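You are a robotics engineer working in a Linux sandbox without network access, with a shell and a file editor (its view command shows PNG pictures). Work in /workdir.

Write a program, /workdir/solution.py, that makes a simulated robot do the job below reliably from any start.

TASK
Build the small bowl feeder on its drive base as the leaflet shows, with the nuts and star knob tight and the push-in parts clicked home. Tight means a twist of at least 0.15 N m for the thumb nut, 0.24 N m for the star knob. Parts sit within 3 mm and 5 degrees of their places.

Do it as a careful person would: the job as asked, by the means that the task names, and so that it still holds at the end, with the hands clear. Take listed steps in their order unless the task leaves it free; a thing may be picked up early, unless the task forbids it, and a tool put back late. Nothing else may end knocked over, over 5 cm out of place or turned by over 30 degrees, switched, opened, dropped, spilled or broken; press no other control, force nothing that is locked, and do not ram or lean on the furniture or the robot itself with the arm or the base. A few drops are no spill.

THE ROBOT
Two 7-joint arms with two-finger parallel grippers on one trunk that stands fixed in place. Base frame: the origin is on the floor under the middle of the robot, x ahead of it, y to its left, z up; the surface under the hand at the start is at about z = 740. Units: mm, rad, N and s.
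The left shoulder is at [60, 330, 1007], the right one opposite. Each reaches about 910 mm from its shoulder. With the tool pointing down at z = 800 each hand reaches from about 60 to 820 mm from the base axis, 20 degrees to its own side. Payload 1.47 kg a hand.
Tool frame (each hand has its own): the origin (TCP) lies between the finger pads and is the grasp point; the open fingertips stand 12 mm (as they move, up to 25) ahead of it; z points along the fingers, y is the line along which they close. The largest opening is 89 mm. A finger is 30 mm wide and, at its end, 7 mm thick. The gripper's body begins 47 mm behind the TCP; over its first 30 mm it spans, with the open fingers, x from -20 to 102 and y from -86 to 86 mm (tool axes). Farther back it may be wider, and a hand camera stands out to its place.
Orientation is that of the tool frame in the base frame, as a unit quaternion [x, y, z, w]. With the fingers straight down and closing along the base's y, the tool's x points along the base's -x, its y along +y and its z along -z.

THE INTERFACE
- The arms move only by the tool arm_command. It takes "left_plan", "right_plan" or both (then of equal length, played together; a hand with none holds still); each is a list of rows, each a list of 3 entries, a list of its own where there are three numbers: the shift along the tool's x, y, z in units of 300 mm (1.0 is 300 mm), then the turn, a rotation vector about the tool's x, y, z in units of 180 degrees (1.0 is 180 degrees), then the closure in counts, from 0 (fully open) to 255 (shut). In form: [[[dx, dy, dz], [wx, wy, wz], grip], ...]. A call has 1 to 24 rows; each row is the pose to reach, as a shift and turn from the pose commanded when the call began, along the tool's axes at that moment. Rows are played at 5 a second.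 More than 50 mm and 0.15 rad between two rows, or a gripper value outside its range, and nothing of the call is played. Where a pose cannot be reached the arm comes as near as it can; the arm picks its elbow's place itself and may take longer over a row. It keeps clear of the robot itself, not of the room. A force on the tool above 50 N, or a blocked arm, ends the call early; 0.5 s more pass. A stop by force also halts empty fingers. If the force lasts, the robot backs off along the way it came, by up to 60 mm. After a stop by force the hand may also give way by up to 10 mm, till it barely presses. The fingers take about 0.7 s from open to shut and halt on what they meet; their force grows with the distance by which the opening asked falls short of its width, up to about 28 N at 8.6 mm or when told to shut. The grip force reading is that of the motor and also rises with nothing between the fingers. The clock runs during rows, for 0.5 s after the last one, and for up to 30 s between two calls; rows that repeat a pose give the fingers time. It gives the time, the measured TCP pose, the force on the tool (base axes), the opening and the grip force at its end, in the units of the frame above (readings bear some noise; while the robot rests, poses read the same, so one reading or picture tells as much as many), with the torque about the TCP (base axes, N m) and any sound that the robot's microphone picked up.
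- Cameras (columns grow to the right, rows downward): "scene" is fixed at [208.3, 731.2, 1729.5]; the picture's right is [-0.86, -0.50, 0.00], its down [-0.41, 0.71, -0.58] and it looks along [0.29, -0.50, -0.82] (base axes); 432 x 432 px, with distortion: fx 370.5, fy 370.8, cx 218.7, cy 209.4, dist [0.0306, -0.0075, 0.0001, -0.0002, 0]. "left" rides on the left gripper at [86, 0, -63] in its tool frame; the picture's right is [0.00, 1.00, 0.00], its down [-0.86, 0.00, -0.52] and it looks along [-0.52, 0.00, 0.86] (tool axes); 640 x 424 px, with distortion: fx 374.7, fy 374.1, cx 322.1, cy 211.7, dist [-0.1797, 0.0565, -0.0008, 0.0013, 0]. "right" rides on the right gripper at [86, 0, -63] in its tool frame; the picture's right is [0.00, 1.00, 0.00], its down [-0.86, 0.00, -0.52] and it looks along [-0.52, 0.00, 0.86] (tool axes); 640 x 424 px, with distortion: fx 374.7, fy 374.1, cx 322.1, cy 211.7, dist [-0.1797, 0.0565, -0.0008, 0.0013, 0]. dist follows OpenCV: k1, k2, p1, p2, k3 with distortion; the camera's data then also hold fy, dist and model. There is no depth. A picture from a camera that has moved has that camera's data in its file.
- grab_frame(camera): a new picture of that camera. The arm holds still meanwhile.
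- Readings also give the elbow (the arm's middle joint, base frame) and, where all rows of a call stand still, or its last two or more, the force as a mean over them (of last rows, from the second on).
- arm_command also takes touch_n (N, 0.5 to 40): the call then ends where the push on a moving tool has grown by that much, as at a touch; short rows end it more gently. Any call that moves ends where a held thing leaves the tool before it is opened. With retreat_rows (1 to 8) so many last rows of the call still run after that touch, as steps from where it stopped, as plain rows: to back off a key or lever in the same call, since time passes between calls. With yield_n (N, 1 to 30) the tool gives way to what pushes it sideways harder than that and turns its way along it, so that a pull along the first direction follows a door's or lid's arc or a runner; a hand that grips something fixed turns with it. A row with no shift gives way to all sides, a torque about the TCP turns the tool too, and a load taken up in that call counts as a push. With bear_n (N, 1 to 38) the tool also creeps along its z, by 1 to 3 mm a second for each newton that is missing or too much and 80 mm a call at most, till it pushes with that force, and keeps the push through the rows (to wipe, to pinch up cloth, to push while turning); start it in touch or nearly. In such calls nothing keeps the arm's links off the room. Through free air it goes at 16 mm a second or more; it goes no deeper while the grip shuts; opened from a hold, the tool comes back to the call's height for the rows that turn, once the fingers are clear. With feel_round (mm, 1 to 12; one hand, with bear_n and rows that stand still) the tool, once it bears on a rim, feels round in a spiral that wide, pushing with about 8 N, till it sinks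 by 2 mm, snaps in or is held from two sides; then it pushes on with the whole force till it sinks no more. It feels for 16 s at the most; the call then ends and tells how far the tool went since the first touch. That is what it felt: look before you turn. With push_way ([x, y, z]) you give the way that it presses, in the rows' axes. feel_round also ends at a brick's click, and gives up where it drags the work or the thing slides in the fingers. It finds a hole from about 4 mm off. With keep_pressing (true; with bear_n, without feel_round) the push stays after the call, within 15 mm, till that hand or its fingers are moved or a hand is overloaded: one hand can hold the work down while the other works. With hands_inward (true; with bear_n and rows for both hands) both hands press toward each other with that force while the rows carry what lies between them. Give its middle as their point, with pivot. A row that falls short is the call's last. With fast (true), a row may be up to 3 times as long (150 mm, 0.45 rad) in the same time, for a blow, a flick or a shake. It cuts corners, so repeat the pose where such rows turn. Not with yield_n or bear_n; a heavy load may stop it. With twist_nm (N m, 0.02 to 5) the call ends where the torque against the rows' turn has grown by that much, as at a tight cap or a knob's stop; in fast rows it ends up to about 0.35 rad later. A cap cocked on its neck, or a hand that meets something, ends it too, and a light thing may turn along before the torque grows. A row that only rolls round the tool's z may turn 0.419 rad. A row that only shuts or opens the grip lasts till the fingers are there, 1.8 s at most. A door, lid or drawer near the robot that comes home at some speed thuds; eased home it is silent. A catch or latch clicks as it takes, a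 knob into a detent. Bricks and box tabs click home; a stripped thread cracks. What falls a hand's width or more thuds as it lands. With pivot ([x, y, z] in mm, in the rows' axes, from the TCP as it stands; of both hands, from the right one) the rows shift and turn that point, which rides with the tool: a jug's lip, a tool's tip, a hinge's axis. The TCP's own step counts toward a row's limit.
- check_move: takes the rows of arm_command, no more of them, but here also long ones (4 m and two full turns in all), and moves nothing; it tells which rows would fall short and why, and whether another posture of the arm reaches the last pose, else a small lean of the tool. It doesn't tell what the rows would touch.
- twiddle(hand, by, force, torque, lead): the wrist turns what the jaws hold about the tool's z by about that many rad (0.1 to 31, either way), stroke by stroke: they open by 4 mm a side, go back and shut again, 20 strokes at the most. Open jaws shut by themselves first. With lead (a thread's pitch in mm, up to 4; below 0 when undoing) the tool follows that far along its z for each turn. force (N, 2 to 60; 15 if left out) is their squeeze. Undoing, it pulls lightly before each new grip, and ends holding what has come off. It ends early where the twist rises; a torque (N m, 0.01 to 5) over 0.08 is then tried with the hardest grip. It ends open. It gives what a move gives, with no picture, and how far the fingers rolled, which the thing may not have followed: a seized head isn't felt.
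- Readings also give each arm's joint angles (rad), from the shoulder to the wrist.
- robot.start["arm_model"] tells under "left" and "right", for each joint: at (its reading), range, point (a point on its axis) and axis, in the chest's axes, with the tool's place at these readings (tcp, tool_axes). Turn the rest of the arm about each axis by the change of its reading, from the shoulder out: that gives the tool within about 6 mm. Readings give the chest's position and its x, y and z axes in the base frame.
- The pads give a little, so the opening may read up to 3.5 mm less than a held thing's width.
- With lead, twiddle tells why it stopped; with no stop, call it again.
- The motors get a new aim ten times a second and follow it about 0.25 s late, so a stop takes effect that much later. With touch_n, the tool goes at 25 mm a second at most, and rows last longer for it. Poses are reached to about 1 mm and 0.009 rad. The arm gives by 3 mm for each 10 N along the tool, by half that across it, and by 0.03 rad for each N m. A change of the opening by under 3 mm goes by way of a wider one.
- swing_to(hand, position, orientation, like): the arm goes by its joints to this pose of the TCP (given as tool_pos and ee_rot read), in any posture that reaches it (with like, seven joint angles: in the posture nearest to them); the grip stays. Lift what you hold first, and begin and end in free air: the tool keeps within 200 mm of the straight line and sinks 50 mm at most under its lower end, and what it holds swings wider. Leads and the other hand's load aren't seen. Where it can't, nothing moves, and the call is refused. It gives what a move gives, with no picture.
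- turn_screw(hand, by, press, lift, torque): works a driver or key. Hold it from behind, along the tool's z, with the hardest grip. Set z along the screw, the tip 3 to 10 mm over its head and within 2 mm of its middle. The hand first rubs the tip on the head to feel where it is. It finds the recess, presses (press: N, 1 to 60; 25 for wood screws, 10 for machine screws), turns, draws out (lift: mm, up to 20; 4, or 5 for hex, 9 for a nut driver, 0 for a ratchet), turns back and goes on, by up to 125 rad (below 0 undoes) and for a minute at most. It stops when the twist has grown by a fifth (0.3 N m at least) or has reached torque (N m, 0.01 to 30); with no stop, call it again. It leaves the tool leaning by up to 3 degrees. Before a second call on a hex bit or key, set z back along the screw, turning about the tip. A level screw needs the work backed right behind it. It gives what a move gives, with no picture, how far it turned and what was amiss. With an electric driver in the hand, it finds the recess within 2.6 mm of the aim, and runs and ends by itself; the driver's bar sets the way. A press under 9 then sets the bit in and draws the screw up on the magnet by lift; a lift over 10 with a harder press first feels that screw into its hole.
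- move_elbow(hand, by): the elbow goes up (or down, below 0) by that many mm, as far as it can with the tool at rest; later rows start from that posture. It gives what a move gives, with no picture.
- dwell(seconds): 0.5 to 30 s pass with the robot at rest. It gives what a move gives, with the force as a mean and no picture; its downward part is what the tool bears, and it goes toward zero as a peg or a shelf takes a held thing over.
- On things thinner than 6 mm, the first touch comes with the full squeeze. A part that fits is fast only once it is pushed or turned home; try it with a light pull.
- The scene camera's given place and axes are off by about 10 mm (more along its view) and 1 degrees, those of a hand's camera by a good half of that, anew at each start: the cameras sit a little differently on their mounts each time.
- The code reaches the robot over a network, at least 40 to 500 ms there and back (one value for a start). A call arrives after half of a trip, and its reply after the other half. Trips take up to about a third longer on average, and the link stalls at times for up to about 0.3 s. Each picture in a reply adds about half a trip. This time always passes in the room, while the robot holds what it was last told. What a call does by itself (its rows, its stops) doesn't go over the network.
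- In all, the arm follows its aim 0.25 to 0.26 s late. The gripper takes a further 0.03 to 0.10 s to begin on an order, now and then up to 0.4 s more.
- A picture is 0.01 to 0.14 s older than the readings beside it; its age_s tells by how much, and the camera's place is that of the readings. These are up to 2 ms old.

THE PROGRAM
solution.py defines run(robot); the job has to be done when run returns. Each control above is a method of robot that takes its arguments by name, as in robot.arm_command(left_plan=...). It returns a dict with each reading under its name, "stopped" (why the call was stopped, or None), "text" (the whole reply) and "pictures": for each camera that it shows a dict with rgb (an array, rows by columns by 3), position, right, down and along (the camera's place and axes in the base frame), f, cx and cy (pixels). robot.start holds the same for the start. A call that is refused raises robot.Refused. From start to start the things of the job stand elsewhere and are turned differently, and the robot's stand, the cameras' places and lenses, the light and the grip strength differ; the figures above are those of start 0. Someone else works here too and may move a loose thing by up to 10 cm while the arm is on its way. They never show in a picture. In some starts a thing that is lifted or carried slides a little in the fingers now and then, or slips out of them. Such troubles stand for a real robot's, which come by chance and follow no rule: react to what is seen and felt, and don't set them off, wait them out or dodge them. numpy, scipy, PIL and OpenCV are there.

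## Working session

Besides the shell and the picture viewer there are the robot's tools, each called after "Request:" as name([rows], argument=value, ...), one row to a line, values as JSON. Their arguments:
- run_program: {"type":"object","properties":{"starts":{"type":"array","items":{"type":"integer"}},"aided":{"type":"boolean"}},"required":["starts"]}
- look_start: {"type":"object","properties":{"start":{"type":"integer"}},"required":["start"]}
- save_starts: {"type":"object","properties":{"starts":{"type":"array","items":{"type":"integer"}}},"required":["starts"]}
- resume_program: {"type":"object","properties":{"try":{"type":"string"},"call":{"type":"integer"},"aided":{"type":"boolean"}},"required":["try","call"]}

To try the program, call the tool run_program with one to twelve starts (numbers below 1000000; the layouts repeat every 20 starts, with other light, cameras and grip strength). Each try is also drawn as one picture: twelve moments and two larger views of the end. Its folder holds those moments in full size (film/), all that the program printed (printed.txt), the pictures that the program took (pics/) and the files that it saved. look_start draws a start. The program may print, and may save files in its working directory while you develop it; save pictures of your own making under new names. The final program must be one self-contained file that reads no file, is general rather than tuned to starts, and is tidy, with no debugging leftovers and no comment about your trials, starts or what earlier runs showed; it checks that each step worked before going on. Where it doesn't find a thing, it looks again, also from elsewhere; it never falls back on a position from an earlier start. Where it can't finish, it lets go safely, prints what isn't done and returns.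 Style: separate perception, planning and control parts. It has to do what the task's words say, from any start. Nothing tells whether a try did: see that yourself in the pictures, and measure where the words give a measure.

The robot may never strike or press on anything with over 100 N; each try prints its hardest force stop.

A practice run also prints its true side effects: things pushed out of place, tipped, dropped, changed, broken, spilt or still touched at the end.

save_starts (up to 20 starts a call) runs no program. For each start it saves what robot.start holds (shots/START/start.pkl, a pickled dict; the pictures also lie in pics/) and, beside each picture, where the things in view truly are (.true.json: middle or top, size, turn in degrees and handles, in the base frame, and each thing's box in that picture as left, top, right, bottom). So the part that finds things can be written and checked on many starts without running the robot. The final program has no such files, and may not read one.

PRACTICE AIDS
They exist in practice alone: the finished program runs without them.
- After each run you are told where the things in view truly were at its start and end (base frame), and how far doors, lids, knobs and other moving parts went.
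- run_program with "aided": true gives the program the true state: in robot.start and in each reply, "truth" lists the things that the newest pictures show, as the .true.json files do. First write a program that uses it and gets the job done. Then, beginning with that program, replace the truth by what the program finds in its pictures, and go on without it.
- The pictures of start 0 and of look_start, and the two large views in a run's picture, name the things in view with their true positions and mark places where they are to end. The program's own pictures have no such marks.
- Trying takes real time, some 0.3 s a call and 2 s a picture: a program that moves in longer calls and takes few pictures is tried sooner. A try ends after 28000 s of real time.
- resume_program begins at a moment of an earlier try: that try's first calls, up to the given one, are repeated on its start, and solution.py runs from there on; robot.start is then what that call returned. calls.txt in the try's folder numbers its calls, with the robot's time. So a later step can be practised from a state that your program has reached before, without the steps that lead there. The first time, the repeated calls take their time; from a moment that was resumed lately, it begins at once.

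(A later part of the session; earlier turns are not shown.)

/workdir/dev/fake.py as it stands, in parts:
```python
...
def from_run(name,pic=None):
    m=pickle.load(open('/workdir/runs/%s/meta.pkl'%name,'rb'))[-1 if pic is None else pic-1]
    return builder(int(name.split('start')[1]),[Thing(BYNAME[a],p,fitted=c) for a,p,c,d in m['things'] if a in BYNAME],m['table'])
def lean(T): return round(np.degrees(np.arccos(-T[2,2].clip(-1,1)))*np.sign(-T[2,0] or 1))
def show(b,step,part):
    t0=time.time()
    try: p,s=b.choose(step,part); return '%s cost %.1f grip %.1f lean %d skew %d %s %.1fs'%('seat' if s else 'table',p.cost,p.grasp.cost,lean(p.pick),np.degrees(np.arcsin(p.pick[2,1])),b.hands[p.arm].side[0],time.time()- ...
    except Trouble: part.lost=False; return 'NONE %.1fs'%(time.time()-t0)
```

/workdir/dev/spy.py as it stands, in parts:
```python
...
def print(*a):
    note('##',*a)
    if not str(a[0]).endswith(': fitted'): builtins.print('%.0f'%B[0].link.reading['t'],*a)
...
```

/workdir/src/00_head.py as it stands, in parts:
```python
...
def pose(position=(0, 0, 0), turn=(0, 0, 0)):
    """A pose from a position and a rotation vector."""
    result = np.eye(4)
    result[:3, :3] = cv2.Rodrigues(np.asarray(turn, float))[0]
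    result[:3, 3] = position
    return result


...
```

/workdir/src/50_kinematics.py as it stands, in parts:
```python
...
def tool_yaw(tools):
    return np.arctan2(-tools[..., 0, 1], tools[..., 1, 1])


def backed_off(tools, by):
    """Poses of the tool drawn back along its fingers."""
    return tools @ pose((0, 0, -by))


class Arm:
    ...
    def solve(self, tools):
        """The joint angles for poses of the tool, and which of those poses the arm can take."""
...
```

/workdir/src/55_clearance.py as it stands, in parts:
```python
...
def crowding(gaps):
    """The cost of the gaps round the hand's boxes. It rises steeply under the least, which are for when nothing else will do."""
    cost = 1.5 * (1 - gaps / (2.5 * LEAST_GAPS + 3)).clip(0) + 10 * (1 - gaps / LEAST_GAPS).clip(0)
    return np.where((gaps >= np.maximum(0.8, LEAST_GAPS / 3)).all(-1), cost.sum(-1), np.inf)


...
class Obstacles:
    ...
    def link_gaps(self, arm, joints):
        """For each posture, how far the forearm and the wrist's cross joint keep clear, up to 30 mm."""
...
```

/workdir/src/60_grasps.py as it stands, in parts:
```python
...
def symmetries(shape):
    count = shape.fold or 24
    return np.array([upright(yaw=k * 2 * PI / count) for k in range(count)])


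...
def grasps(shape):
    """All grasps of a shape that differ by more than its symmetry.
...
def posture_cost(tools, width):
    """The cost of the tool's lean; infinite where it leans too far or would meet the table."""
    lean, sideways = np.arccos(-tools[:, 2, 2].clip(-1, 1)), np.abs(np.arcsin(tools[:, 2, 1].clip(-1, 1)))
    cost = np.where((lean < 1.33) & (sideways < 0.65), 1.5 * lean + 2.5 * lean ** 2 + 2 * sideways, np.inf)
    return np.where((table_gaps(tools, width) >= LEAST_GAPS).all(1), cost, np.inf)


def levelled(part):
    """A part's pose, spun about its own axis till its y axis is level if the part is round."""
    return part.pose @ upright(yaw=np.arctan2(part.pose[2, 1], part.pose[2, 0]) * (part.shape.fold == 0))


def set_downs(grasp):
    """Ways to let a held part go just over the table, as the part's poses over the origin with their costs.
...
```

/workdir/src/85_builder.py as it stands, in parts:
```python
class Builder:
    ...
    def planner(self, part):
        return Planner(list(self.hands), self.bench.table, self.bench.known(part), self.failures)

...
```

```bash
cd /workdir; grep -v 'feel\|seated' runs/022_start37/trace.txt | awk '/pick relay/,/relay: fitted/' | cut -c1-190 | head -60; echo; grep -v 'feel\|seated' runs/022_start48/trace.txt | awk '/pick rail sensor/,/no way/' | cut -c1-190 | head -20
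```

```text
 112   241 pick relay [ 877.5 -360.7    0. ] tilt 0 yaw 112 right cost 14.2 grip 2.2 lean -26 -> -26 to [ 620. -380.    0.] tilt 0 yaw 120
 115   272   confirm relay pic 25 [-2.7 -0.2 -0. ] 0.41
 120   279   gripped 22.0
 123   285   held pic 26 [-3.1  0.   6.3] [0. 0. 0.] 0.40 525
 128   292   set down [ 620.8 -381.4   -0. ] tilt 0 yaw 121 0.36 lost
 128   292   relocate relay pic 28 [ 620.8 -381.4   -0. ] tilt 0 yaw 121
 139   313   check cone 0.70/1423 rail 0.63/3368 switch 0.57/1926 nut 0.70/387 knob 0.75/398 nut 0.69/385 fuse 0.69/169 nut 0.72/396 sensor 0.64/335 relay 0.53/847! post 0.43/1165 pillar 0.5
 139   313     identify relay [ 622.6 -380.8    0. ] tilt 0 yaw -60 0.56
 139   313     identify relay [ 572.7 -286.4  235.9] tilt 177 yaw 1 -0.09
 139   313     identify relay [ 557.6 -202.9  157.8] tilt 91 yaw -101 0.47
 139   313     identify relay [ 732.7 -388.4  215.7] tilt 1 yaw 180 -0.07
 139   313     identify relay [ 561.5 -472.5  209. ] tilt 2 yaw 175 -0.08
 139   313   relocated relay [ 622.6 -380.8    0. ] tilt 0 yaw -60 pic 30 
 139   313 pick relay [ 622.6 -380.8    0. ] tilt 0 yaw -60 right cost 0.1 grip 0.0 lean 0 -> 0 to [ 688.2 -164.7   46. ] tilt 0 yaw -180
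 145   340   confirm relay pic 31 [-0.4 -0.  -0. ] 0.48
 150   347   gripped 27.9
 153   353   held pic 32 [-0.  0.  0.] [-0.  0. -0.] 0.25 718
 161   370    call arm_command snap  
 166   374     placed pic 33 1 [-0.9 -0.3 -0. ] (0.1) 0.40
 173   387     placed pic 35 3 [-0.1 -0.2 -0. ] (0.1) 0.37
 173   387     askew [-1.9  0.2  0.3] 7.5 deg 0.47
 173   387   inspect [-4.3  0.4  0.4] angle 7.4  (np.False_, np.False_, np.False_) latched
 173   387 pick relay [ 683.9 -164.3   46.4] tilt 7 yaw 180 right cost 0.3 grip 0.0 lean 7 -> 0 to [ 688.2 -164.7   46. ] tilt 0 yaw -180
 176   394   confirm relay pic 36 [ 0.8 -0.1 -0. ] 0.47
 181   401   gripped 28.2
 182   403    call arm_command pop  
 184   404   held pic 37 [-0.  -0.  13.1] [-0. -0.  0.] 0.27 647
 262   503     placed pic 38 1 [-0.  -0.5 -4.5] (-3.7) 0.47
 269   516     placed pic 40 3 [-0.1 -0.4 -4.7] (-3.7) 0.34
 269   516     askew [ 3.5 -1.8 -0.1] 14.0 deg 0.42
 269   516   inspect [ 6.2 -5.  -4.4] angle 13.7  (np.False_, np.False_, np.False_) 
 269   516 pick relay [ 694.4 -169.7   41.6] tilt 13 yaw -175 right cost 5.5 grip 1.2 lean -10 -> 7 to [ 580. -340.    0.] tilt 0 yaw 150
 274   553   confirm relay pic 41 [0.2 1.3 0. ] 0.39
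 279   561   gripped 29.7
 282   566   held pic 42 [-21.7  -0.3  -1.7] [  0.2 -47.1  -0.2] 0.34 538
 287   574   set down [ 540.3 -317.     0. ] tilt 0 yaw 149 0.18 lost
 287   574   relocate relay pic 44 [ 540.3 -317.     0. ] tilt 0 yaw 149
 297   592   check cone 0.71/1391 rail 0.73/3272 switch 0.55/1913 nut 0.71/404 knob 0.70/736 nut 0.70/395 fuse 0.61/304 nut 0.73/393 sensor 0.65/448 relay 0.02/890! post 0.56/1123 pillar 0.5
 297   592     identify relay [ 590.6 -348.2   11.2] tilt 90 yaw -168 0.65
 297   592     identify relay [ 504.6 -419.6  197. ] tilt 1 yaw -180 -0.08
 297   592     identify relay [ 489.3 -230.1  217.2] tilt 4 yaw -179 -0.10
 297   592     identify relay [ 664.2 -317.1  242.6] tilt 178 yaw -180 -0.11
 297   592     identify relay [ 550.  -217.4  210.7] tilt 177 yaw 1 0.03
 307   628     identify relay [ 590.8 -348.2   11.5] tilt 91 yaw 169 0.63
 307   628   relocated relay [ 590.8 -348.2   11.5] tilt 91 yaw 169 pic 49 
 307   628 pick relay [ 590.8 -348.2   11.5] tilt 91 yaw 169 right cost 17.6 grip 2.6 lean 1 -> -75 to [ 620.  -384.6    2.8] tilt 15 yaw -90
 310   661   confirm relay pic 50 [ 0.1  0.2 -0. ] 0.51
 313   666   gripped 28.3
 316   672   held pic 51 [-2.3 -0.   0.6] [-0.  0.  0.] 0.38 667
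 321   678   set down [ 620.7 -383.9   -0. ] tilt 0 yaw -89 0.56 
 321   678 pick relay [ 620.7 -383.9   -0. ] tilt 0 yaw -89 right cost 0.2 grip 0.0 lean 0 -> 0 to [ 688.2 -164.7   46. ] tilt 0 yaw -180
 325   689   confirm relay pic 53 [-0.1  0.8  0. ] 0.55
 332   699 ## relay: the fingers shut to 0 mm, which does not fit the relay; trying again
 332   699 pick relay [ 620.6 -383.1    0. ] tilt 0 yaw -89 right cost 0.4 grip 0.0 lean 0 -> 0 to [ 688.2 -164.7   46. ] tilt 0 yaw -180
 336   709 ## relay: the relay is not where it was; trying again
 336   709   relocate relay pic 55 [ 620.6 -383.1    0. ] tilt 0 yaw -89
 347   732   check cone 0.70/1425 rail 0.63/3410 switch 0.58/1967 nut 0.68/388 knob 0.75/366 nut 0.68/385 fuse 0.70/169 nut 0.70/396 sensor 0.65/335 relay 0.01/891! post 0.44/1175 pillar 0.5
 347   732     identify relay [ 630.5 -467.4    0. ] tilt 0 yaw 91 0.55
 347   732     identify relay [ 571.3 -311.7  246.7] tilt 174 yaw 178 -0.10
 347   732     identify relay [ 568.6 -502.8  188.6] tilt 3 yaw -177 -0.04

 569  1693 pick rail sensor [ 719.6 -353.7    0. ] tilt 0 yaw 169 right cost 3.6 grip 0.3 lean -15 -> -15 to [487.9 -65.6 185.3] tilt 0 yaw 90
 573  1707   confirm rail sensor pic 88 [ 0.2  0.  -0. ] 0.72
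 578  1715   gripped 16.0
 579  1718    call arm_command None stopped in row 10 (right hand): the held thing left the tool; the commanded pose is now th 
 579  1718 ## rail sensor: the rail sensor slipped out of the fingers; trying again
 579  1718   relocate rail sensor pic 89 [ 712.9 -326.8  135.7] tilt 0 yaw -5
 592  1740   check sensor 0.04/720! post 0.74/1309
 592  1740     identify rail sensor [ 851.6 -328.6    6. ] tilt 90 yaw -76 0.80
 592  1740     identify rail sensor [ 704.8 -224.4  217.7] tilt 58 yaw -20 0.07
 592  1740     identify rail sensor [ 720.8 -233.7  229.4] tilt 177 yaw 6 -0.03
 592  1740     identify rail sensor [ 718.9 -419.2  228.6] tilt 178 yaw -167 -0.03
 592  1740     identify rail sensor [ 663.6 -252.5   27.2] tilt 142 yaw -65 0.19
 605  1786     identify rail sensor [ 851.3 -328.     6.3] tilt 90 yaw -77 0.78
 605  1786   relocated rail sensor [ 851.3 -328.     6.3] tilt 90 yaw -77 pic 94 
 605  1786 ## rail sensor: there is no way to grip it; trying again
```

```bash
cd /workdir; export OMP_NUM_THREADS=1; cat > dev/why.py <<'EOF'
from fake import *
from collections import Counter
name,pname=sys.argv[1],sys.argv[2]
b=from_run(name,int(sys.argv[3]) if len(sys.argv)>3 else None)
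part=[t for t in b.bench.things if t.shape.name==pname and not t.fitted][0]; step=[s for s in b.steps if s.shape is part.shape][0]
print(part.pose.round(2),part.middle)
arm=min(b.hands,key=lambda a:np.linalg.norm(a.shoulder-part.middle))
pl=b.planner(part); ob=pl.obstacles
picks=levelled(part)@symmetries(part.shape)
why=Counter(); rows=[]
for g in grasps(part.shape):
    for tool in picks@g.pose:
        if not np.isfinite(posture_cost(tool[None],g.pinch.width)[0]): why['posture']+=1; continue
        j,ok=arm.solve(np.array([tool,backed_off(tool,g.standoff)]))
        if not ok.all(): why['ik']+=1; continue
        if not g.possible: why['self']+=1; continue
        sp=ob.link_gaps(arm,j)
        gaps=[ob.gaps(backed_off(tool,by),g.opening) for by in (0,35,g.standoff)]
        why['links' if sp.min()<=0 else 'room' if not np.isfinite(crowding(np.min(gaps,0))) else 'ok']+=1
        rows.append((g.pinch.axis,round(g.cost,1),lean(tool),round(np.degrees(tool_yaw(tool))),round(np.degrees(np.arcsin(tool[2,1]))),sp.round(),[x.min().round(1) for x in gaps],[x.argmin() for x in gaps],j[0,3].round(2),len(set_downs(g)[1])))
print(why)
for r in rows[::max(1,len(rows)//30)]: print(r)
print(show(b,step,part))
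EOF
cd dev; python why.py 022_start48 'rail sensor' | sed 's/np.float64//g; s/np.int64//g'
```

```text
[[   0.24    0.      0.97  851.46]
 [  -0.97   -0.      0.24 -328.39]
 [   0.     -1.     -0.    746.25]
 [   0.      0.      0.      1.  ]] [ 866.14 -324.84  746.24]
Counter({'posture': 3919, 'ik': 39, 'links': 2})
('x', (4.6), -30, -166, 0, array([-24.,  17.]), [(25.0), (25.0), (25.0)], [(0), (0), (0)], (0.91), 22)
('x', (4.6), 30, 14, 0, array([-24.,  17.]), [(25.0), (25.0), (25.0)], [(0), (0), (0)], (0.91), 17)
NONE 0.7s
```

```bash
cd /workdir; ls; wc -l src/*; cat src/50_kinematics.py
```

```text
dev
pics
runs
shots
solution.py
src
start0
v
    87 src/00_head.py
   103 src/10_solids.py
   122 src/20_kit.py
    68 src/22_leaflet.py
    25 src/25_gripper.py
   159 src/30_views.py
   197 src/35_edges.py
   231 src/40_search.py
    86 src/50_kinematics.py
   160 src/55_clearance.py
   204 src/60_grasps.py
   214 src/70_hand.py
   175 src/80_bench.py
   294 src/85_builder.py
  2125 total
# ======================================================================================
# Planning
# ======================================================================================

def pointing_down(position, yaw, lean=0.0):
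    """The tool pointing down. At yaw 0 its camera looks ahead; lean tips the fingers that way."""
    return upright(*position, yaw) @ pose(turn=(0, PI - lean, 0))


def tool_yaw(tools):
    return np.arctan2(-tools[..., 0, 1], tools[..., 1, 1])


def backed_off(tools, by):
    """Poses of the tool drawn back along its fingers."""
    return tools @ pose((0, 0, -by))


class Arm:
    """The kinematics of one arm, in the posture with the elbow up. Most methods take a stack of poses."""
    REST = np.array([0.0, 0.0, 0.0, 1.8, 0.0, 1.34, 0.0])
    MOVING = [0, 1, 3, 4, 5, 6]
    STRAIGHTEST = 0.62      # the elbow's angle, a little short of full stretch
    CROSSING = 225.0        # how far it may work on the side of the other arm, which waits there

    def __init__(self, model, chest):
        self.at = np.array(model["at"])
        self.limits = np.array(model["range"])
        self.points = place(chest, model["point"])
        self.axes = np.array(model["axis"]) @ chest[:3, :3].T
        self.tool = np.eye(4)
        self.tool[:3] = np.c_[np.transpose(model["tool_axes"]), model["tcp"]]
        self.tool = chest @ self.tool
        self.shoulder = self.points[1]
        self.sense, self.side = np.sign(self.axes[0, 2]), np.sign(self.shoulder[1])
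        self.crosses = np.cross(np.eye(3), self.axes[:, None])
        self.wrist = place(inverse(self.tool), self.points[5])
        self.span = np.linalg.norm(self.forward(self.STRAIGHTEST * np.eye(7)[3:4])[1][0, 5] - self.shoulder)
        self.waiting = pointing_down([330, 430 * self.side, 1100], 0.75 * PI * self.side)

    def forward(self, joints):
        """The tool's poses, and a point on each joint's axis with that axis."""
        turns, shifts, points, axes = np.tile(np.eye(3), (len(joints), 1, 1)), np.zeros((len(joints), 3)), [], []
        for point, axis, cross, angles in zip(self.points, self.axes, self.crosses, (joints - self.at).T[..., None, None]):
            points.append(turns @ point + shifts)
            axes.append(turns @ axis)
            turns = turns @ (np.eye(3) + np.sin(angles) * cross + (1 - np.cos(angles)) * (cross @ cross))
            shifts = points[-1] - turns @ point
        return poses_of(turns, shifts) @ self.tool, np.stack(points, 1), np.stack(axes, 1)

    def polar(self, tools):
        """Bearing and distance from the shoulder, and the wrist's roll (0 with the camera outward)."""
        dx, dy = (tools[..., :2, 3] - self.shoulder[:2]).T
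        bearing = np.arctan2(dy, dx)
        return bearing, np.hypot(dx, dy), wrap(tool_yaw(tools) - bearing - PI)

    def within_span(self, tools):
        """Whether poses leave the wrist near enough to the shoulder; a quick test that rules out most."""
        x, y, z = np.einsum("ni,nij->jn", self.shoulder - tools[:, :3, 3], tools[:, :3, :3])
        return np.hypot(np.hypot(x, y) - np.hypot(*self.wrist[:2]), z - self.wrist[2]) < self.span + 2

    def solve(self, tools):
        """The joint angles for poses of the tool, and which of those poses the arm can take."""
        bearing, _, roll = self.polar(tools)
        joints = np.tile(self.REST, (len(tools), 1))
        joints[:, 0], joints[:, 6] = self.sense * bearing, -self.sense * roll
        for _ in range(22):
            now, points, axes = self.forward(joints)
            turn = Rotation.from_matrix(tools[:, :3, :3] @ now[:, :3, :3].mT).as_rotvec()
            error = np.c_[(tools[:, :3, 3] - now[:, :3, 3]) / 300, turn]
            if np.abs(error).max() < 1e-3:
                break
            slope = np.dstack([np.cross(axes, now[:, None, :3, 3] - points) / 300, axes])[:, self.MOVING]
            step = np.linalg.solve(slope @ slope.mT + 1e-3 * np.eye(6), slope @ error[..., None])[..., 0]
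            joints[:, self.MOVING] += step * 0.5 / np.abs(step).max(1, keepdims=True).clip(0.5)
            joints[:, 3] = joints[:, 3].clip(self.STRAIGHTEST)
        margin = np.minimum(joints - self.limits[:, 0], self.limits[:, 1] - joints)
        ends = np.stack([tools[:, :3, 3], points[:, 5], points[:, 6]], 1)
        clear = ((ends[..., 1] * self.side > -self.CROSSING) & (ends[..., 0] > 130)
                 & (np.linalg.norm(ends[..., :2] - self.shoulder[:2], axis=2) > 150)).all(1)
        return joints, (np.abs(error).max(1) < 2e-3) & (margin.min(1) > 0.05) & (margin[:, 6] > 0.25) & (joints[:, 5] > 0.3) & clear

    @staticmethod
    def strain(joints):
        """How awkward postures are: near full stretch, or with the wrist near the end of its travel."""
        return 5 * (0.85 - joints[:, 3]).clip(0) + 3 * (np.abs(joints[:, 6]) - 2.2).clip(0) + 0.3 * np.abs(joints[:, 4])
```

```bash
cd /workdir; cat src/55_clearance.py src/60_grasps.py
```

```text
LEAST_GAPS = np.array([0.8, 1.5, 3, 4, 4, 5, 5, 8, 5, 6, 5])       # round each of the hand's boxes


def crowding(gaps):
    """The cost of the gaps round the hand's boxes. It rises steeply under the least, which are for when nothing else will do."""
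    cost = 1.5 * (1 - gaps / (2.5 * LEAST_GAPS + 3)).clip(0) + 10 * (1 - gaps / LEAST_GAPS).clip(0)
    return np.where((gaps >= np.maximum(0.8, LEAST_GAPS / 3)).all(-1), cost.sum(-1), np.inf)


@cache
def hand_points(opening, spacing=np.inf):
    """For each of the hand's boxes its corners, or a lattice of points through it, in the tool's frame."""
    lattices = [np.array(list(itertools.product(*(np.linspace(low, high, int((high - low) / spacing) + 2)
                                                  for low, high in box.reshape(3, 2))))) for box in gripper_boxes(opening)]
    return [np.vstack([points, points * [1, -1, 1]]) for points in lattices]


def table_gaps(tools, width):
    """How high each of the hand's boxes stays above the table, from open to shut on a width."""
    corners = np.hstack([hand_points(width), hand_points(width + SPARE_OPENING)])
    return np.einsum("nj,bkj->nbk", tools[:, 2, :3], corners).min(2) + tools[:, 2, 3:] - TABLE_Z


def box_gaps(points, opening):
    """How near points in the tool's frame come to each of the hand's boxes."""
    boxes, points = gripper_boxes(opening), np.c_[points[:, 0], np.abs(points[:, 1]), points[:, 2]]
    gaps = np.full(len(boxes), 25.0)
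    points = points[((points > boxes[:, ::2].min(0) - 25) & (points < boxes[:, 1::2].max(0) + 8)).all(1)]
    if len(points):
        outside = np.maximum(boxes[:, None, ::2] - points, points - boxes[:, None, 1::2]).clip(0)
        gaps = np.minimum(gaps, np.sqrt((outside ** 2).sum(2).min(1)))
    return gaps


class Obstacles:
    """The surfaces that a hand has to keep off, as points and as a map of heights."""
    CELL, CORNER, CELLS = 4.0, np.array([0.0, -900.0]), np.array([300, 450])
    LINK_RADIUS = 46

    def __init__(self, things):
        self.points = np.vstack([place(thing.pose, thing.shape.skin) for thing in things] + [np.zeros((1, 3))])
        heights = np.full(self.CELLS, TABLE_Z, np.float32)
        np.maximum.at(heights, self.cells(self.points), self.points[:, 2])
        self.maps = {0: heights}

    def cells(self, points):
        return tuple(np.moveaxis(((points[..., :2] - self.CORNER) / self.CELL).clip(0, self.CELLS - 1).astype(int), -1, 0))

    def height(self, points, within):
        """The height of the tallest thing within a distance of each point."""
        if within not in self.maps:
            size = 2 * round(within / self.CELL) + 1
            self.maps[within] = cv2.dilate(self.maps[0], cv2.getStructuringElement(cv2.MORPH_ELLIPSE, (size, size)))
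        return self.maps[within][self.cells(points)]

    def gaps(self, tool, opening):
        points = self.points[self.points[:, 2] > tool[2, 3] - 90]
        return box_gaps(place(inverse(tool), points), opening)

    @cached_property
    def tree(self):
        return KDTree(self.points[::2], balanced_tree=False)

    def link_gaps(self, arm, joints):
        """For each posture, how far the forearm and the wrist's cross joint keep clear, up to 30 mm."""
        _, points, axes = arm.forward(joints)
        wrist, forearm, cross = points[:, 5], axes[:, 4], axes[:, 5]
        forearm = forearm * ((points[:, 3] - wrist) * forearm).sum(1, keepdims=True)
        spine = np.vstack([np.linspace(wrist, wrist + forearm, 14), np.linspace(wrist - 35 * cross, wrist + 35 * cross, 4)])
        gaps = np.minimum(self.tree.query(spine, distance_upper_bound=self.LINK_RADIUS + 30)[0], spine[..., 2] - TABLE_Z)
        return (gaps.min(0) - self.LINK_RADIUS).clip(max=30)


def straight(start, goal, step, turn_step=0.12):
    """Poses along the direct way, the goal included."""
    turn = rotation_vector(inverse(start) @ goal)
    count = max(1, int(np.ceil(max(distance(start, goal) / step, np.linalg.norm(turn) / turn_step))))
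    return [shifted(start @ pose(turn=turn * k / count), (goal[:3, 3] - start[:3, 3]) * k / count)
            for k in range(1, count + 1)]


def paced(way, step):
    """A way as poses that are at most a step, and a row's turn, apart."""
    dense = [way[0]] + [tool for start, goal in itertools.pairwise(way) for tool in straight(start, goal, 4, 0.02)]
    rows = dense[:1]
    for tool, following in itertools.pairwise(dense):
        if distance(rows[-1], following) > step or np.linalg.norm(rotation_vector(inverse(rows[-1]) @ following)) > 0.13:
            rows.append(tool)
    return rows[1:] + dense[-1:]


def sweep(arm, start, goal, bulge, easing):
    """Poses round the shoulder from one pose to another, swerving aside and leaning less on the way."""
    ends = np.array([[*arm.polar(tool), *rotation_vector(upright(yaw=-tool_yaw(tool)) @ tool @ pose(turn=(0, -PI, 0))), tool[2, 3]]
                     for tool in (start, goal)])
    chord, change = goal[:3, 3] - start[:3, 3], np.abs(ends[1] - ends[0])
    turning = change[0] + change[2] + change[3:6].sum() + 3 * easing * np.abs(ends[:, 3:6]).max()
    count = int((np.hypot(*chord[:2]) + 2 * abs(bulge)) / 20 + turning / 0.1) + 2
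    way, arch = np.linspace(*ends, count), np.sin(np.linspace(0, PI, count))[:, None]
    bearing, reach, roll = way[:, :3].T
    positions = np.c_[arm.shoulder[0] + reach * np.cos(bearing), arm.shoulder[1] + reach * np.sin(bearing), way[:, 6]]
    turns = (Rotation.from_rotvec(np.outer(bearing + roll + PI, UP)) * Rotation.from_rotvec(way[:, 3:6] * (1 - easing * arch))
             * Rotation.from_rotvec([0, PI, 0]))
    return poses_of(turns.as_matrix(), positions + bulge * arch * unit(np.cross(UP, chord)))


def lifted(way, needs):
    """A way raised to the heights that it needs, in one climb and one descent."""
    along = np.r_[0, np.cumsum(np.linalg.norm(np.diff(way[:, :2, 3], axis=0), axis=1))]
    needs = needs.copy()
    needs[[0, -1]] = np.maximum(needs, way[:, 2, 3])[[0, -1]]
    needs = np.minimum(np.maximum.accumulate(needs), np.maximum.accumulate(needs[::-1])[::-1])
    way = way.copy()
    way[:, 2, 3] = (needs - 1.3 * np.abs(along[:, None] - along)).max(1)
    return way


def plan_route(arm, obstacles, table, start, goal, opening, load=None, headroom=120.0):
    """The way between two poses, without the upright legs at its ends; None if there is none.

    An empty hand keeps some headroom over the table. A load goes low and round things
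    where it can, so that it would not fall far."""
    body = np.vstack(hand_points(opening, 22.0))
    if load:
        body, headroom = np.vstack([body, place(load.pose, load.shape.skin[::4]), place(load.pose, load.shape.corners)]), 0
    side, over = (14, 14) if load else (22, 22)
    routes = []
    for easing, bulge in itertools.product((0, 1), (0, 60, -60, 130, -130, 220, -220)):
        if abs(bulge) > 0.7 * distance(start, goal):
            continue
        way = sweep(arm, start, goal, bulge, easing)
        points = body @ way[:, :3, :3].mT + way[:, None, :3, 3]
        floor = np.maximum(obstacles.height(points, side) + over, TABLE_Z + headroom)
        way = lifted(way, way[:, 2, 3] + (floor - points[..., 2]).max(1))
        track = np.concatenate([[start], way, [goal]]) @ (load.pose if load else np.eye(4))
        track, harm = track[:, :3, 3], 1.0
        if load:
            near_edge = ((track[:, :2] < table[0] + 70) | (track[:, :2] > table[1] - 70)).any(1)
            harm = (1 + (track[:, 2] - TABLE_Z) / 100 + 2 * (obstacles.height(track, side) > TABLE_Z + 5) + 2 * near_edge)[1:]
        routes.append((np.sum(harm * np.linalg.norm(np.diff(track, axis=0), axis=1)) * (1 + easing), way))
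    for _, way in sorted(routes, key=lambda route: route[0]):
        joints, possible = arm.solve(way)
        legs = straight(start, way[0], 20)[1:] + straight(goal, way[-1], 20)[1:]
        if (possible[1:].all() and np.abs(np.diff(joints, axis=0)).max() < 0.7 and obstacles.link_gaps(arm, joints)[1:].min() > 0
                and all(obstacles.gaps(tool, opening).min() > 0.5 for tool in legs)):
            return way
    return None


def viewpoints(arm, obstacles, target, span, roll):
    """Poses that the arm can take with its camera aimed at a point, from about a span away."""
    bearing = np.arctan2(*(target - arm.shoulder)[1::-1])
    tools = []
    for farther, lean in itertools.product((0, 60, 120), (0, -0.25, 0.2, -0.5, 0.45, -0.8)):
        tool = pointing_down((0, 0, 0), bearing + PI + roll, lean)
        tools.append(shifted(tool, target - place(tool @ MOUNT, (0, 0, span + farther))))
    tools = np.array(tools)
    points = np.vstack(hand_points(FULL_OPENING, 22.0)) @ tools[:, :3, :3].mT + tools[:, None, :3, 3]
    clear = (points[..., 2] - obstacles.height(points, 22).clip(TABLE_Z + 70)).min(1) > 25
    return tools[arm.solve(tools)[1] & clear]
LEANS = np.radians([*range(-180, 180, 15), -7, 7, -21, 21, -26, 26])
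SKEWS = np.radians([0, -8, 8, -16, 16, -24, 24])
RELEASES = np.array([pose(turn=(side, 0, 0)) @ pointing_down((0, 0, 0), 0, lean)
                     for side in (0, 0.6, -0.6) for lean in np.radians(range(-75, 46, 15))])


@dataclass(eq=False)
class Grasp:
    """A way to hold a kind of part: the tool's pose in the part's frame."""
    shape: Shape
    pinch: Pinch
    pose: np.ndarray
    cost: float
    firm: bool = True

    @property
    def opening(self):
        return self.pinch.width + SPARE_OPENING if self.pinch.width else 0.0

    @cached_property
    def possible(self):
        """Whether the hand keeps clear of the part itself."""
        lowest = place(self.pose, hand_points(self.pinch.width)[0])[:, 2].min()
        gaps = box_gaps(place(inverse(self.pose), self.shape.skin), self.opening)
        return lowest >= self.pinch.floor and (gaps >= np.minimum(LEAST_GAPS, 3)).all()

    @cached_property
    def standoff(self):
        """How far back the hand has to be for its fingers to be well clear of the part."""
        rear = place(inverse(self.pose), self.shape.corners)[:, 2].min()
        return float(np.clip(fingertip(self.opening) - rear + 25, 50, 85))


def symmetries(shape):
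    count = shape.fold or 24
    return np.array([upright(yaw=k * 2 * PI / count) for k in range(count)])


@cache
def grasps(shape):
    """All grasps of a shape that differ by more than its symmetry.

    They cost more off the middle of the pads, and with the pads skew to the part's faces, which gains reach."""
    found = []
    for rank, pinch in enumerate(PINCHES[shape]):
        yaws = {"x": [90, 270], "y": [0, 180], "z": [0, 180], "round": range(0, 360, 20)}[pinch.axis]
        yaws = [yaw for yaw in yaws if yaw < 360 / (shape.fold or 24)]
        holds = [(across, depth, abs(across) / 4.5 + 2.5 * (1 - depth / pinch.depth) + 0.3 * rank)
                 for across in (0, 6, -6, 11, -11) for depth in {pinch.depth, max(2.2, pinch.depth / 2), 2.2}]
        for yaw, lean, skew, (across, depth, cost) in itertools.product(np.radians(yaws), LEANS, SKEWS, holds):
            if not skew or not across and pinch.axis != "round":
                tool = pose(pinch.point, (PI / 2 * (pinch.axis == "z"), 0, 0)) @ pointing_down((0, 0, 0), yaw, lean) @ pose(turn=(skew, 0, 0))
                found.append(Grasp(shape, pinch, tool @ pose((across, 0, depth - fingertip(pinch.width))),
                                   cost + 30 * abs(skew), pinch.firm and not skew))
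    return found


def posture_cost(tools, width):
    """The cost of the tool's lean; infinite where it leans too far or would meet the table."""
    lean, sideways = np.arccos(-tools[:, 2, 2].clip(-1, 1)), np.abs(np.arcsin(tools[:, 2, 1].clip(-1, 1)))
    cost = np.where((lean < 1.33) & (sideways < 0.65), 1.5 * lean + 2.5 * lean ** 2 + 2 * sideways, np.inf)
    return np.where((table_gaps(tools, width) >= LEAST_GAPS).all(1), cost, np.inf)


def levelled(part):
    """A part's pose, spun about its own axis till its y axis is level if the part is round."""
    return part.pose @ upright(yaw=np.arctan2(part.pose[2, 1], part.pose[2, 0]) * (part.shape.fold == 0))


def set_downs(grasp):
    """Ways to let a held part go just over the table, as the part's poses over the origin with their costs.

    Upright is best; leaning so little that it rights itself comes next, and lying is last."""
    shape = grasp.shape
    foot = shape.corners[shape.corners[:, 2] < 0.1, :2]
    foot = np.ptp(foot, axis=0).min() / 2
    parts = np.concatenate([[grasp.pose], RELEASES]) @ inverse(grasp.pose)
    sink = TABLE_Z - (parts[:, 2, :3] @ shape.corners.T).min(1) - parts[:, 2, 3]
    parts[:, 2, 3] += sink
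    drop = (LEAST_GAPS + 0.7 - table_gaps(parts @ grasp.pose, grasp.pinch.width)).max(1).clip(0)
    parts[:, 2, 3] += drop
    parts[:, :2, 3] = -(parts[:, :3, :3] @ shape.centre)[:, :2]
    tilt = np.arccos(parts[:, 2, 2].clip(-1, 1))
    cost = (np.minimum(14 * (tilt / np.arctan2(foot, shape.centre[2])) ** 2, 18 + 2 * tilt) + 30 * (tilt - 1.75).clip(0)
            + np.where(drop < 14, drop / (1 + foot / 4), np.inf) + posture_cost(parts @ grasp.pose, grasp.pinch.width))
    return parts[np.isfinite(cost)], cost[np.isfinite(cost)]


@dataclass
class Transfer:
    """The carrying of a part: by which arm, how held, and the tool's poses at both ends."""
    arm: Arm
    grasp: Grasp
    pick: np.ndarray
    goal: np.ndarray
    cost: float


def cheapest_first(options, patience=60):
    """Plans in about the order of their cost, from options that give their least cost and a maker of plans."""
    waiting = []
    for least, make in sorted((option for option in options if np.isfinite(option[0])), key=lambda option: option[0]):
        while waiting and waiting[0].cost < least + 1.5:
            yield waiting.pop(0)
        plans = make()
        if plans is not None:
            waiting, patience = sorted(waiting + plans, key=lambda plan: plan.cost), patience - 1
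        if not patience:
            break
    yield from waiting


class Planner:
    """Chooses how a part is to be held and carried, among the other things on the table."""

    def __init__(self, arms, table, others, failures):
        self.arms, self.table, self.obstacles = arms, table, Obstacles(others)
        self.failures = failures        # poses of the tool at which something went wrong

    def stances(self, tools, grasp, arms):
        """For each arm, those of the tool's poses that it can take and leave, with their costs and wrist angles."""
        costs = posture_cost(tools, grasp.pinch.width)
        tools, costs = tools[np.isfinite(costs)], costs[np.isfinite(costs)]
        for failed in self.failures:
            costs += 2 * ((np.linalg.norm(tools[:, :3, 3] - failed[:3, 3], axis=1) < 25)
                          & ((tools[:, :3, :3] * failed[:3, :3]).sum((1, 2)) > 2.8))

        @cache
        def room(k):
            return crowding(np.min([self.obstacles.gaps(backed_off(tools[k], by), grasp.opening) for by in (0, 35, grasp.standoff)], 0))
        found = {arm: [] for arm in self.arms}
        for arm in arms:
            near = np.flatnonzero(arm.within_span(tools))
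            if len(near):
                joints, possible = arm.solve(np.vstack([tools[near], backed_off(tools[near], grasp.standoff)]))
                gaps = self.obstacles.link_gaps(arm, joints)
                possible = (possible & (gaps > 0)).reshape(2, -1).all(0)
                strains = (arm.strain(joints) + 6 * (1 - gaps / 30) ** 2).reshape(2, -1).max(0)
                found[arm] = [(tools[k], costs[k] + strain + room(k), wrist) for k, reached, strain, wrist
                              in zip(near, possible, strains, joints[:, 6]) if reached and np.isfinite(room(k))]
        return found

    def transfers(self, grasp, picks, goals, extra=0.0, holder=None):
        """The best few pairs of poses for picking up and putting down, or None if it cannot be picked up so.

        A holder has picked up already."""
        if not (holder or any(arm.within_span(picks).any() for arm in self.arms) and grasp.possible):
            return None
        starts = {holder.arm: [(holder.tool, 0.0, 0.0)]} if holder else self.stances(picks, grasp, self.arms)
        if not any(starts.values()):
            return None
        ends = self.stances(goals, grasp, [arm for arm in starts if starts[arm]])
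        plans = [Transfer(arm, grasp, pick, goal, grasp.cost + extra + cost + more + 0.2 * abs(wrist - later))
                 for arm in starts for pick, cost, wrist in starts[arm] for goal, more, later in ends[arm]]
        return sorted(plans, key=lambda plan: plan.cost)[::3][:4]

    @staticmethod
    def least(places, grasp):
        return posture_cost(places @ grasp.pose, grasp.pinch.width).min()

    def to_seat(self, part, seat):
        """Plans that take a part straight to its seat."""
        turns = symmetries(part.shape)
        picks, seats = levelled(part) @ turns, seat @ turns
        return cheapest_first((grasp.cost + self.least(picks, grasp) + self.least(seats[:1], grasp),
                               partial(self.transfers, grasp, picks @ grasp.pose, seats @ grasp.pose))
                              for grasp in grasps(part.shape) if grasp.firm and grasp.pose[2, 2] < -0.2)

    def free_spots(self, part, seat):
        """Open places on the table, handy for an arm that reaches the seat well, with their costs."""
        points = grid(self.table + [[100], [-100]], 20.0).reshape(-1, 3)
        half = part.shape.radius if part.pose[2, 2] > 0.9 and part.shape.height < 100 else part.shape.extent
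        cost = np.hypot(*(points - part.middle)[:, :2].T) / 200 + np.hypot(*(points - seat[:3, 3])[:, :2].T) / 500
        for room, dearer in ((25, 99), (45, 2), (70, 1), (110, 0.6)):
            cost += dearer * (self.obstacles.height(points, round(half + room)) > TABLE_Z + 1)
        cost += np.min([sum((np.abs(np.hypot(*(at - arm.shoulder)[..., :2].T) - 480) - slack).clip(0) / 25
                            for at, slack in ((points, 130), (seat[:3, 3], 220))) for arm in self.arms], 0)
        spots = []
        for k in np.argsort(cost):
            if len(spots) < 6 and cost[k] < 50 and all(np.linalg.norm(points[k] - spot) > 90 for spot, _ in spots):
                spots.append((points[k], cost[k]))
        return spots

    def to_table(self, part, seat, held=None):
        """Plans that stand a part on open table, or bring it nearer to that. Held is a hand with its grasp."""
        picks, spots, options = levelled(part) @ symmetries(part.shape), self.free_spots(part, seat), []
        spins = np.array([upright(yaw=yaw) for yaw in np.arange(12) * PI / 6])

        def plans(grasp, down, cost):
            found = []
            for spot, dearer in spots:
                more = self.transfers(grasp, picks @ grasp.pose, pose(spot) @ spins @ down @ grasp.pose, cost + dearer, held and held[0])
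                if more is None or len(found) > 4:
                    return found or None
                found += more
            return found
        for grasp in [held[1]] if held else grasps(part.shape):
            least = 0.0 if held else self.least(picks, grasp)
            if np.isfinite(least):
                downs, costs = set_downs(grasp)
                for k in np.argsort(costs)[:8 if held else 2]:
                    rest = costs[k] - self.least(downs[k][None], grasp)
                    options.append((grasp.cost + least + costs[k], partial(plans, grasp, downs[k], rest)))
        return cheapest_first(options)
```

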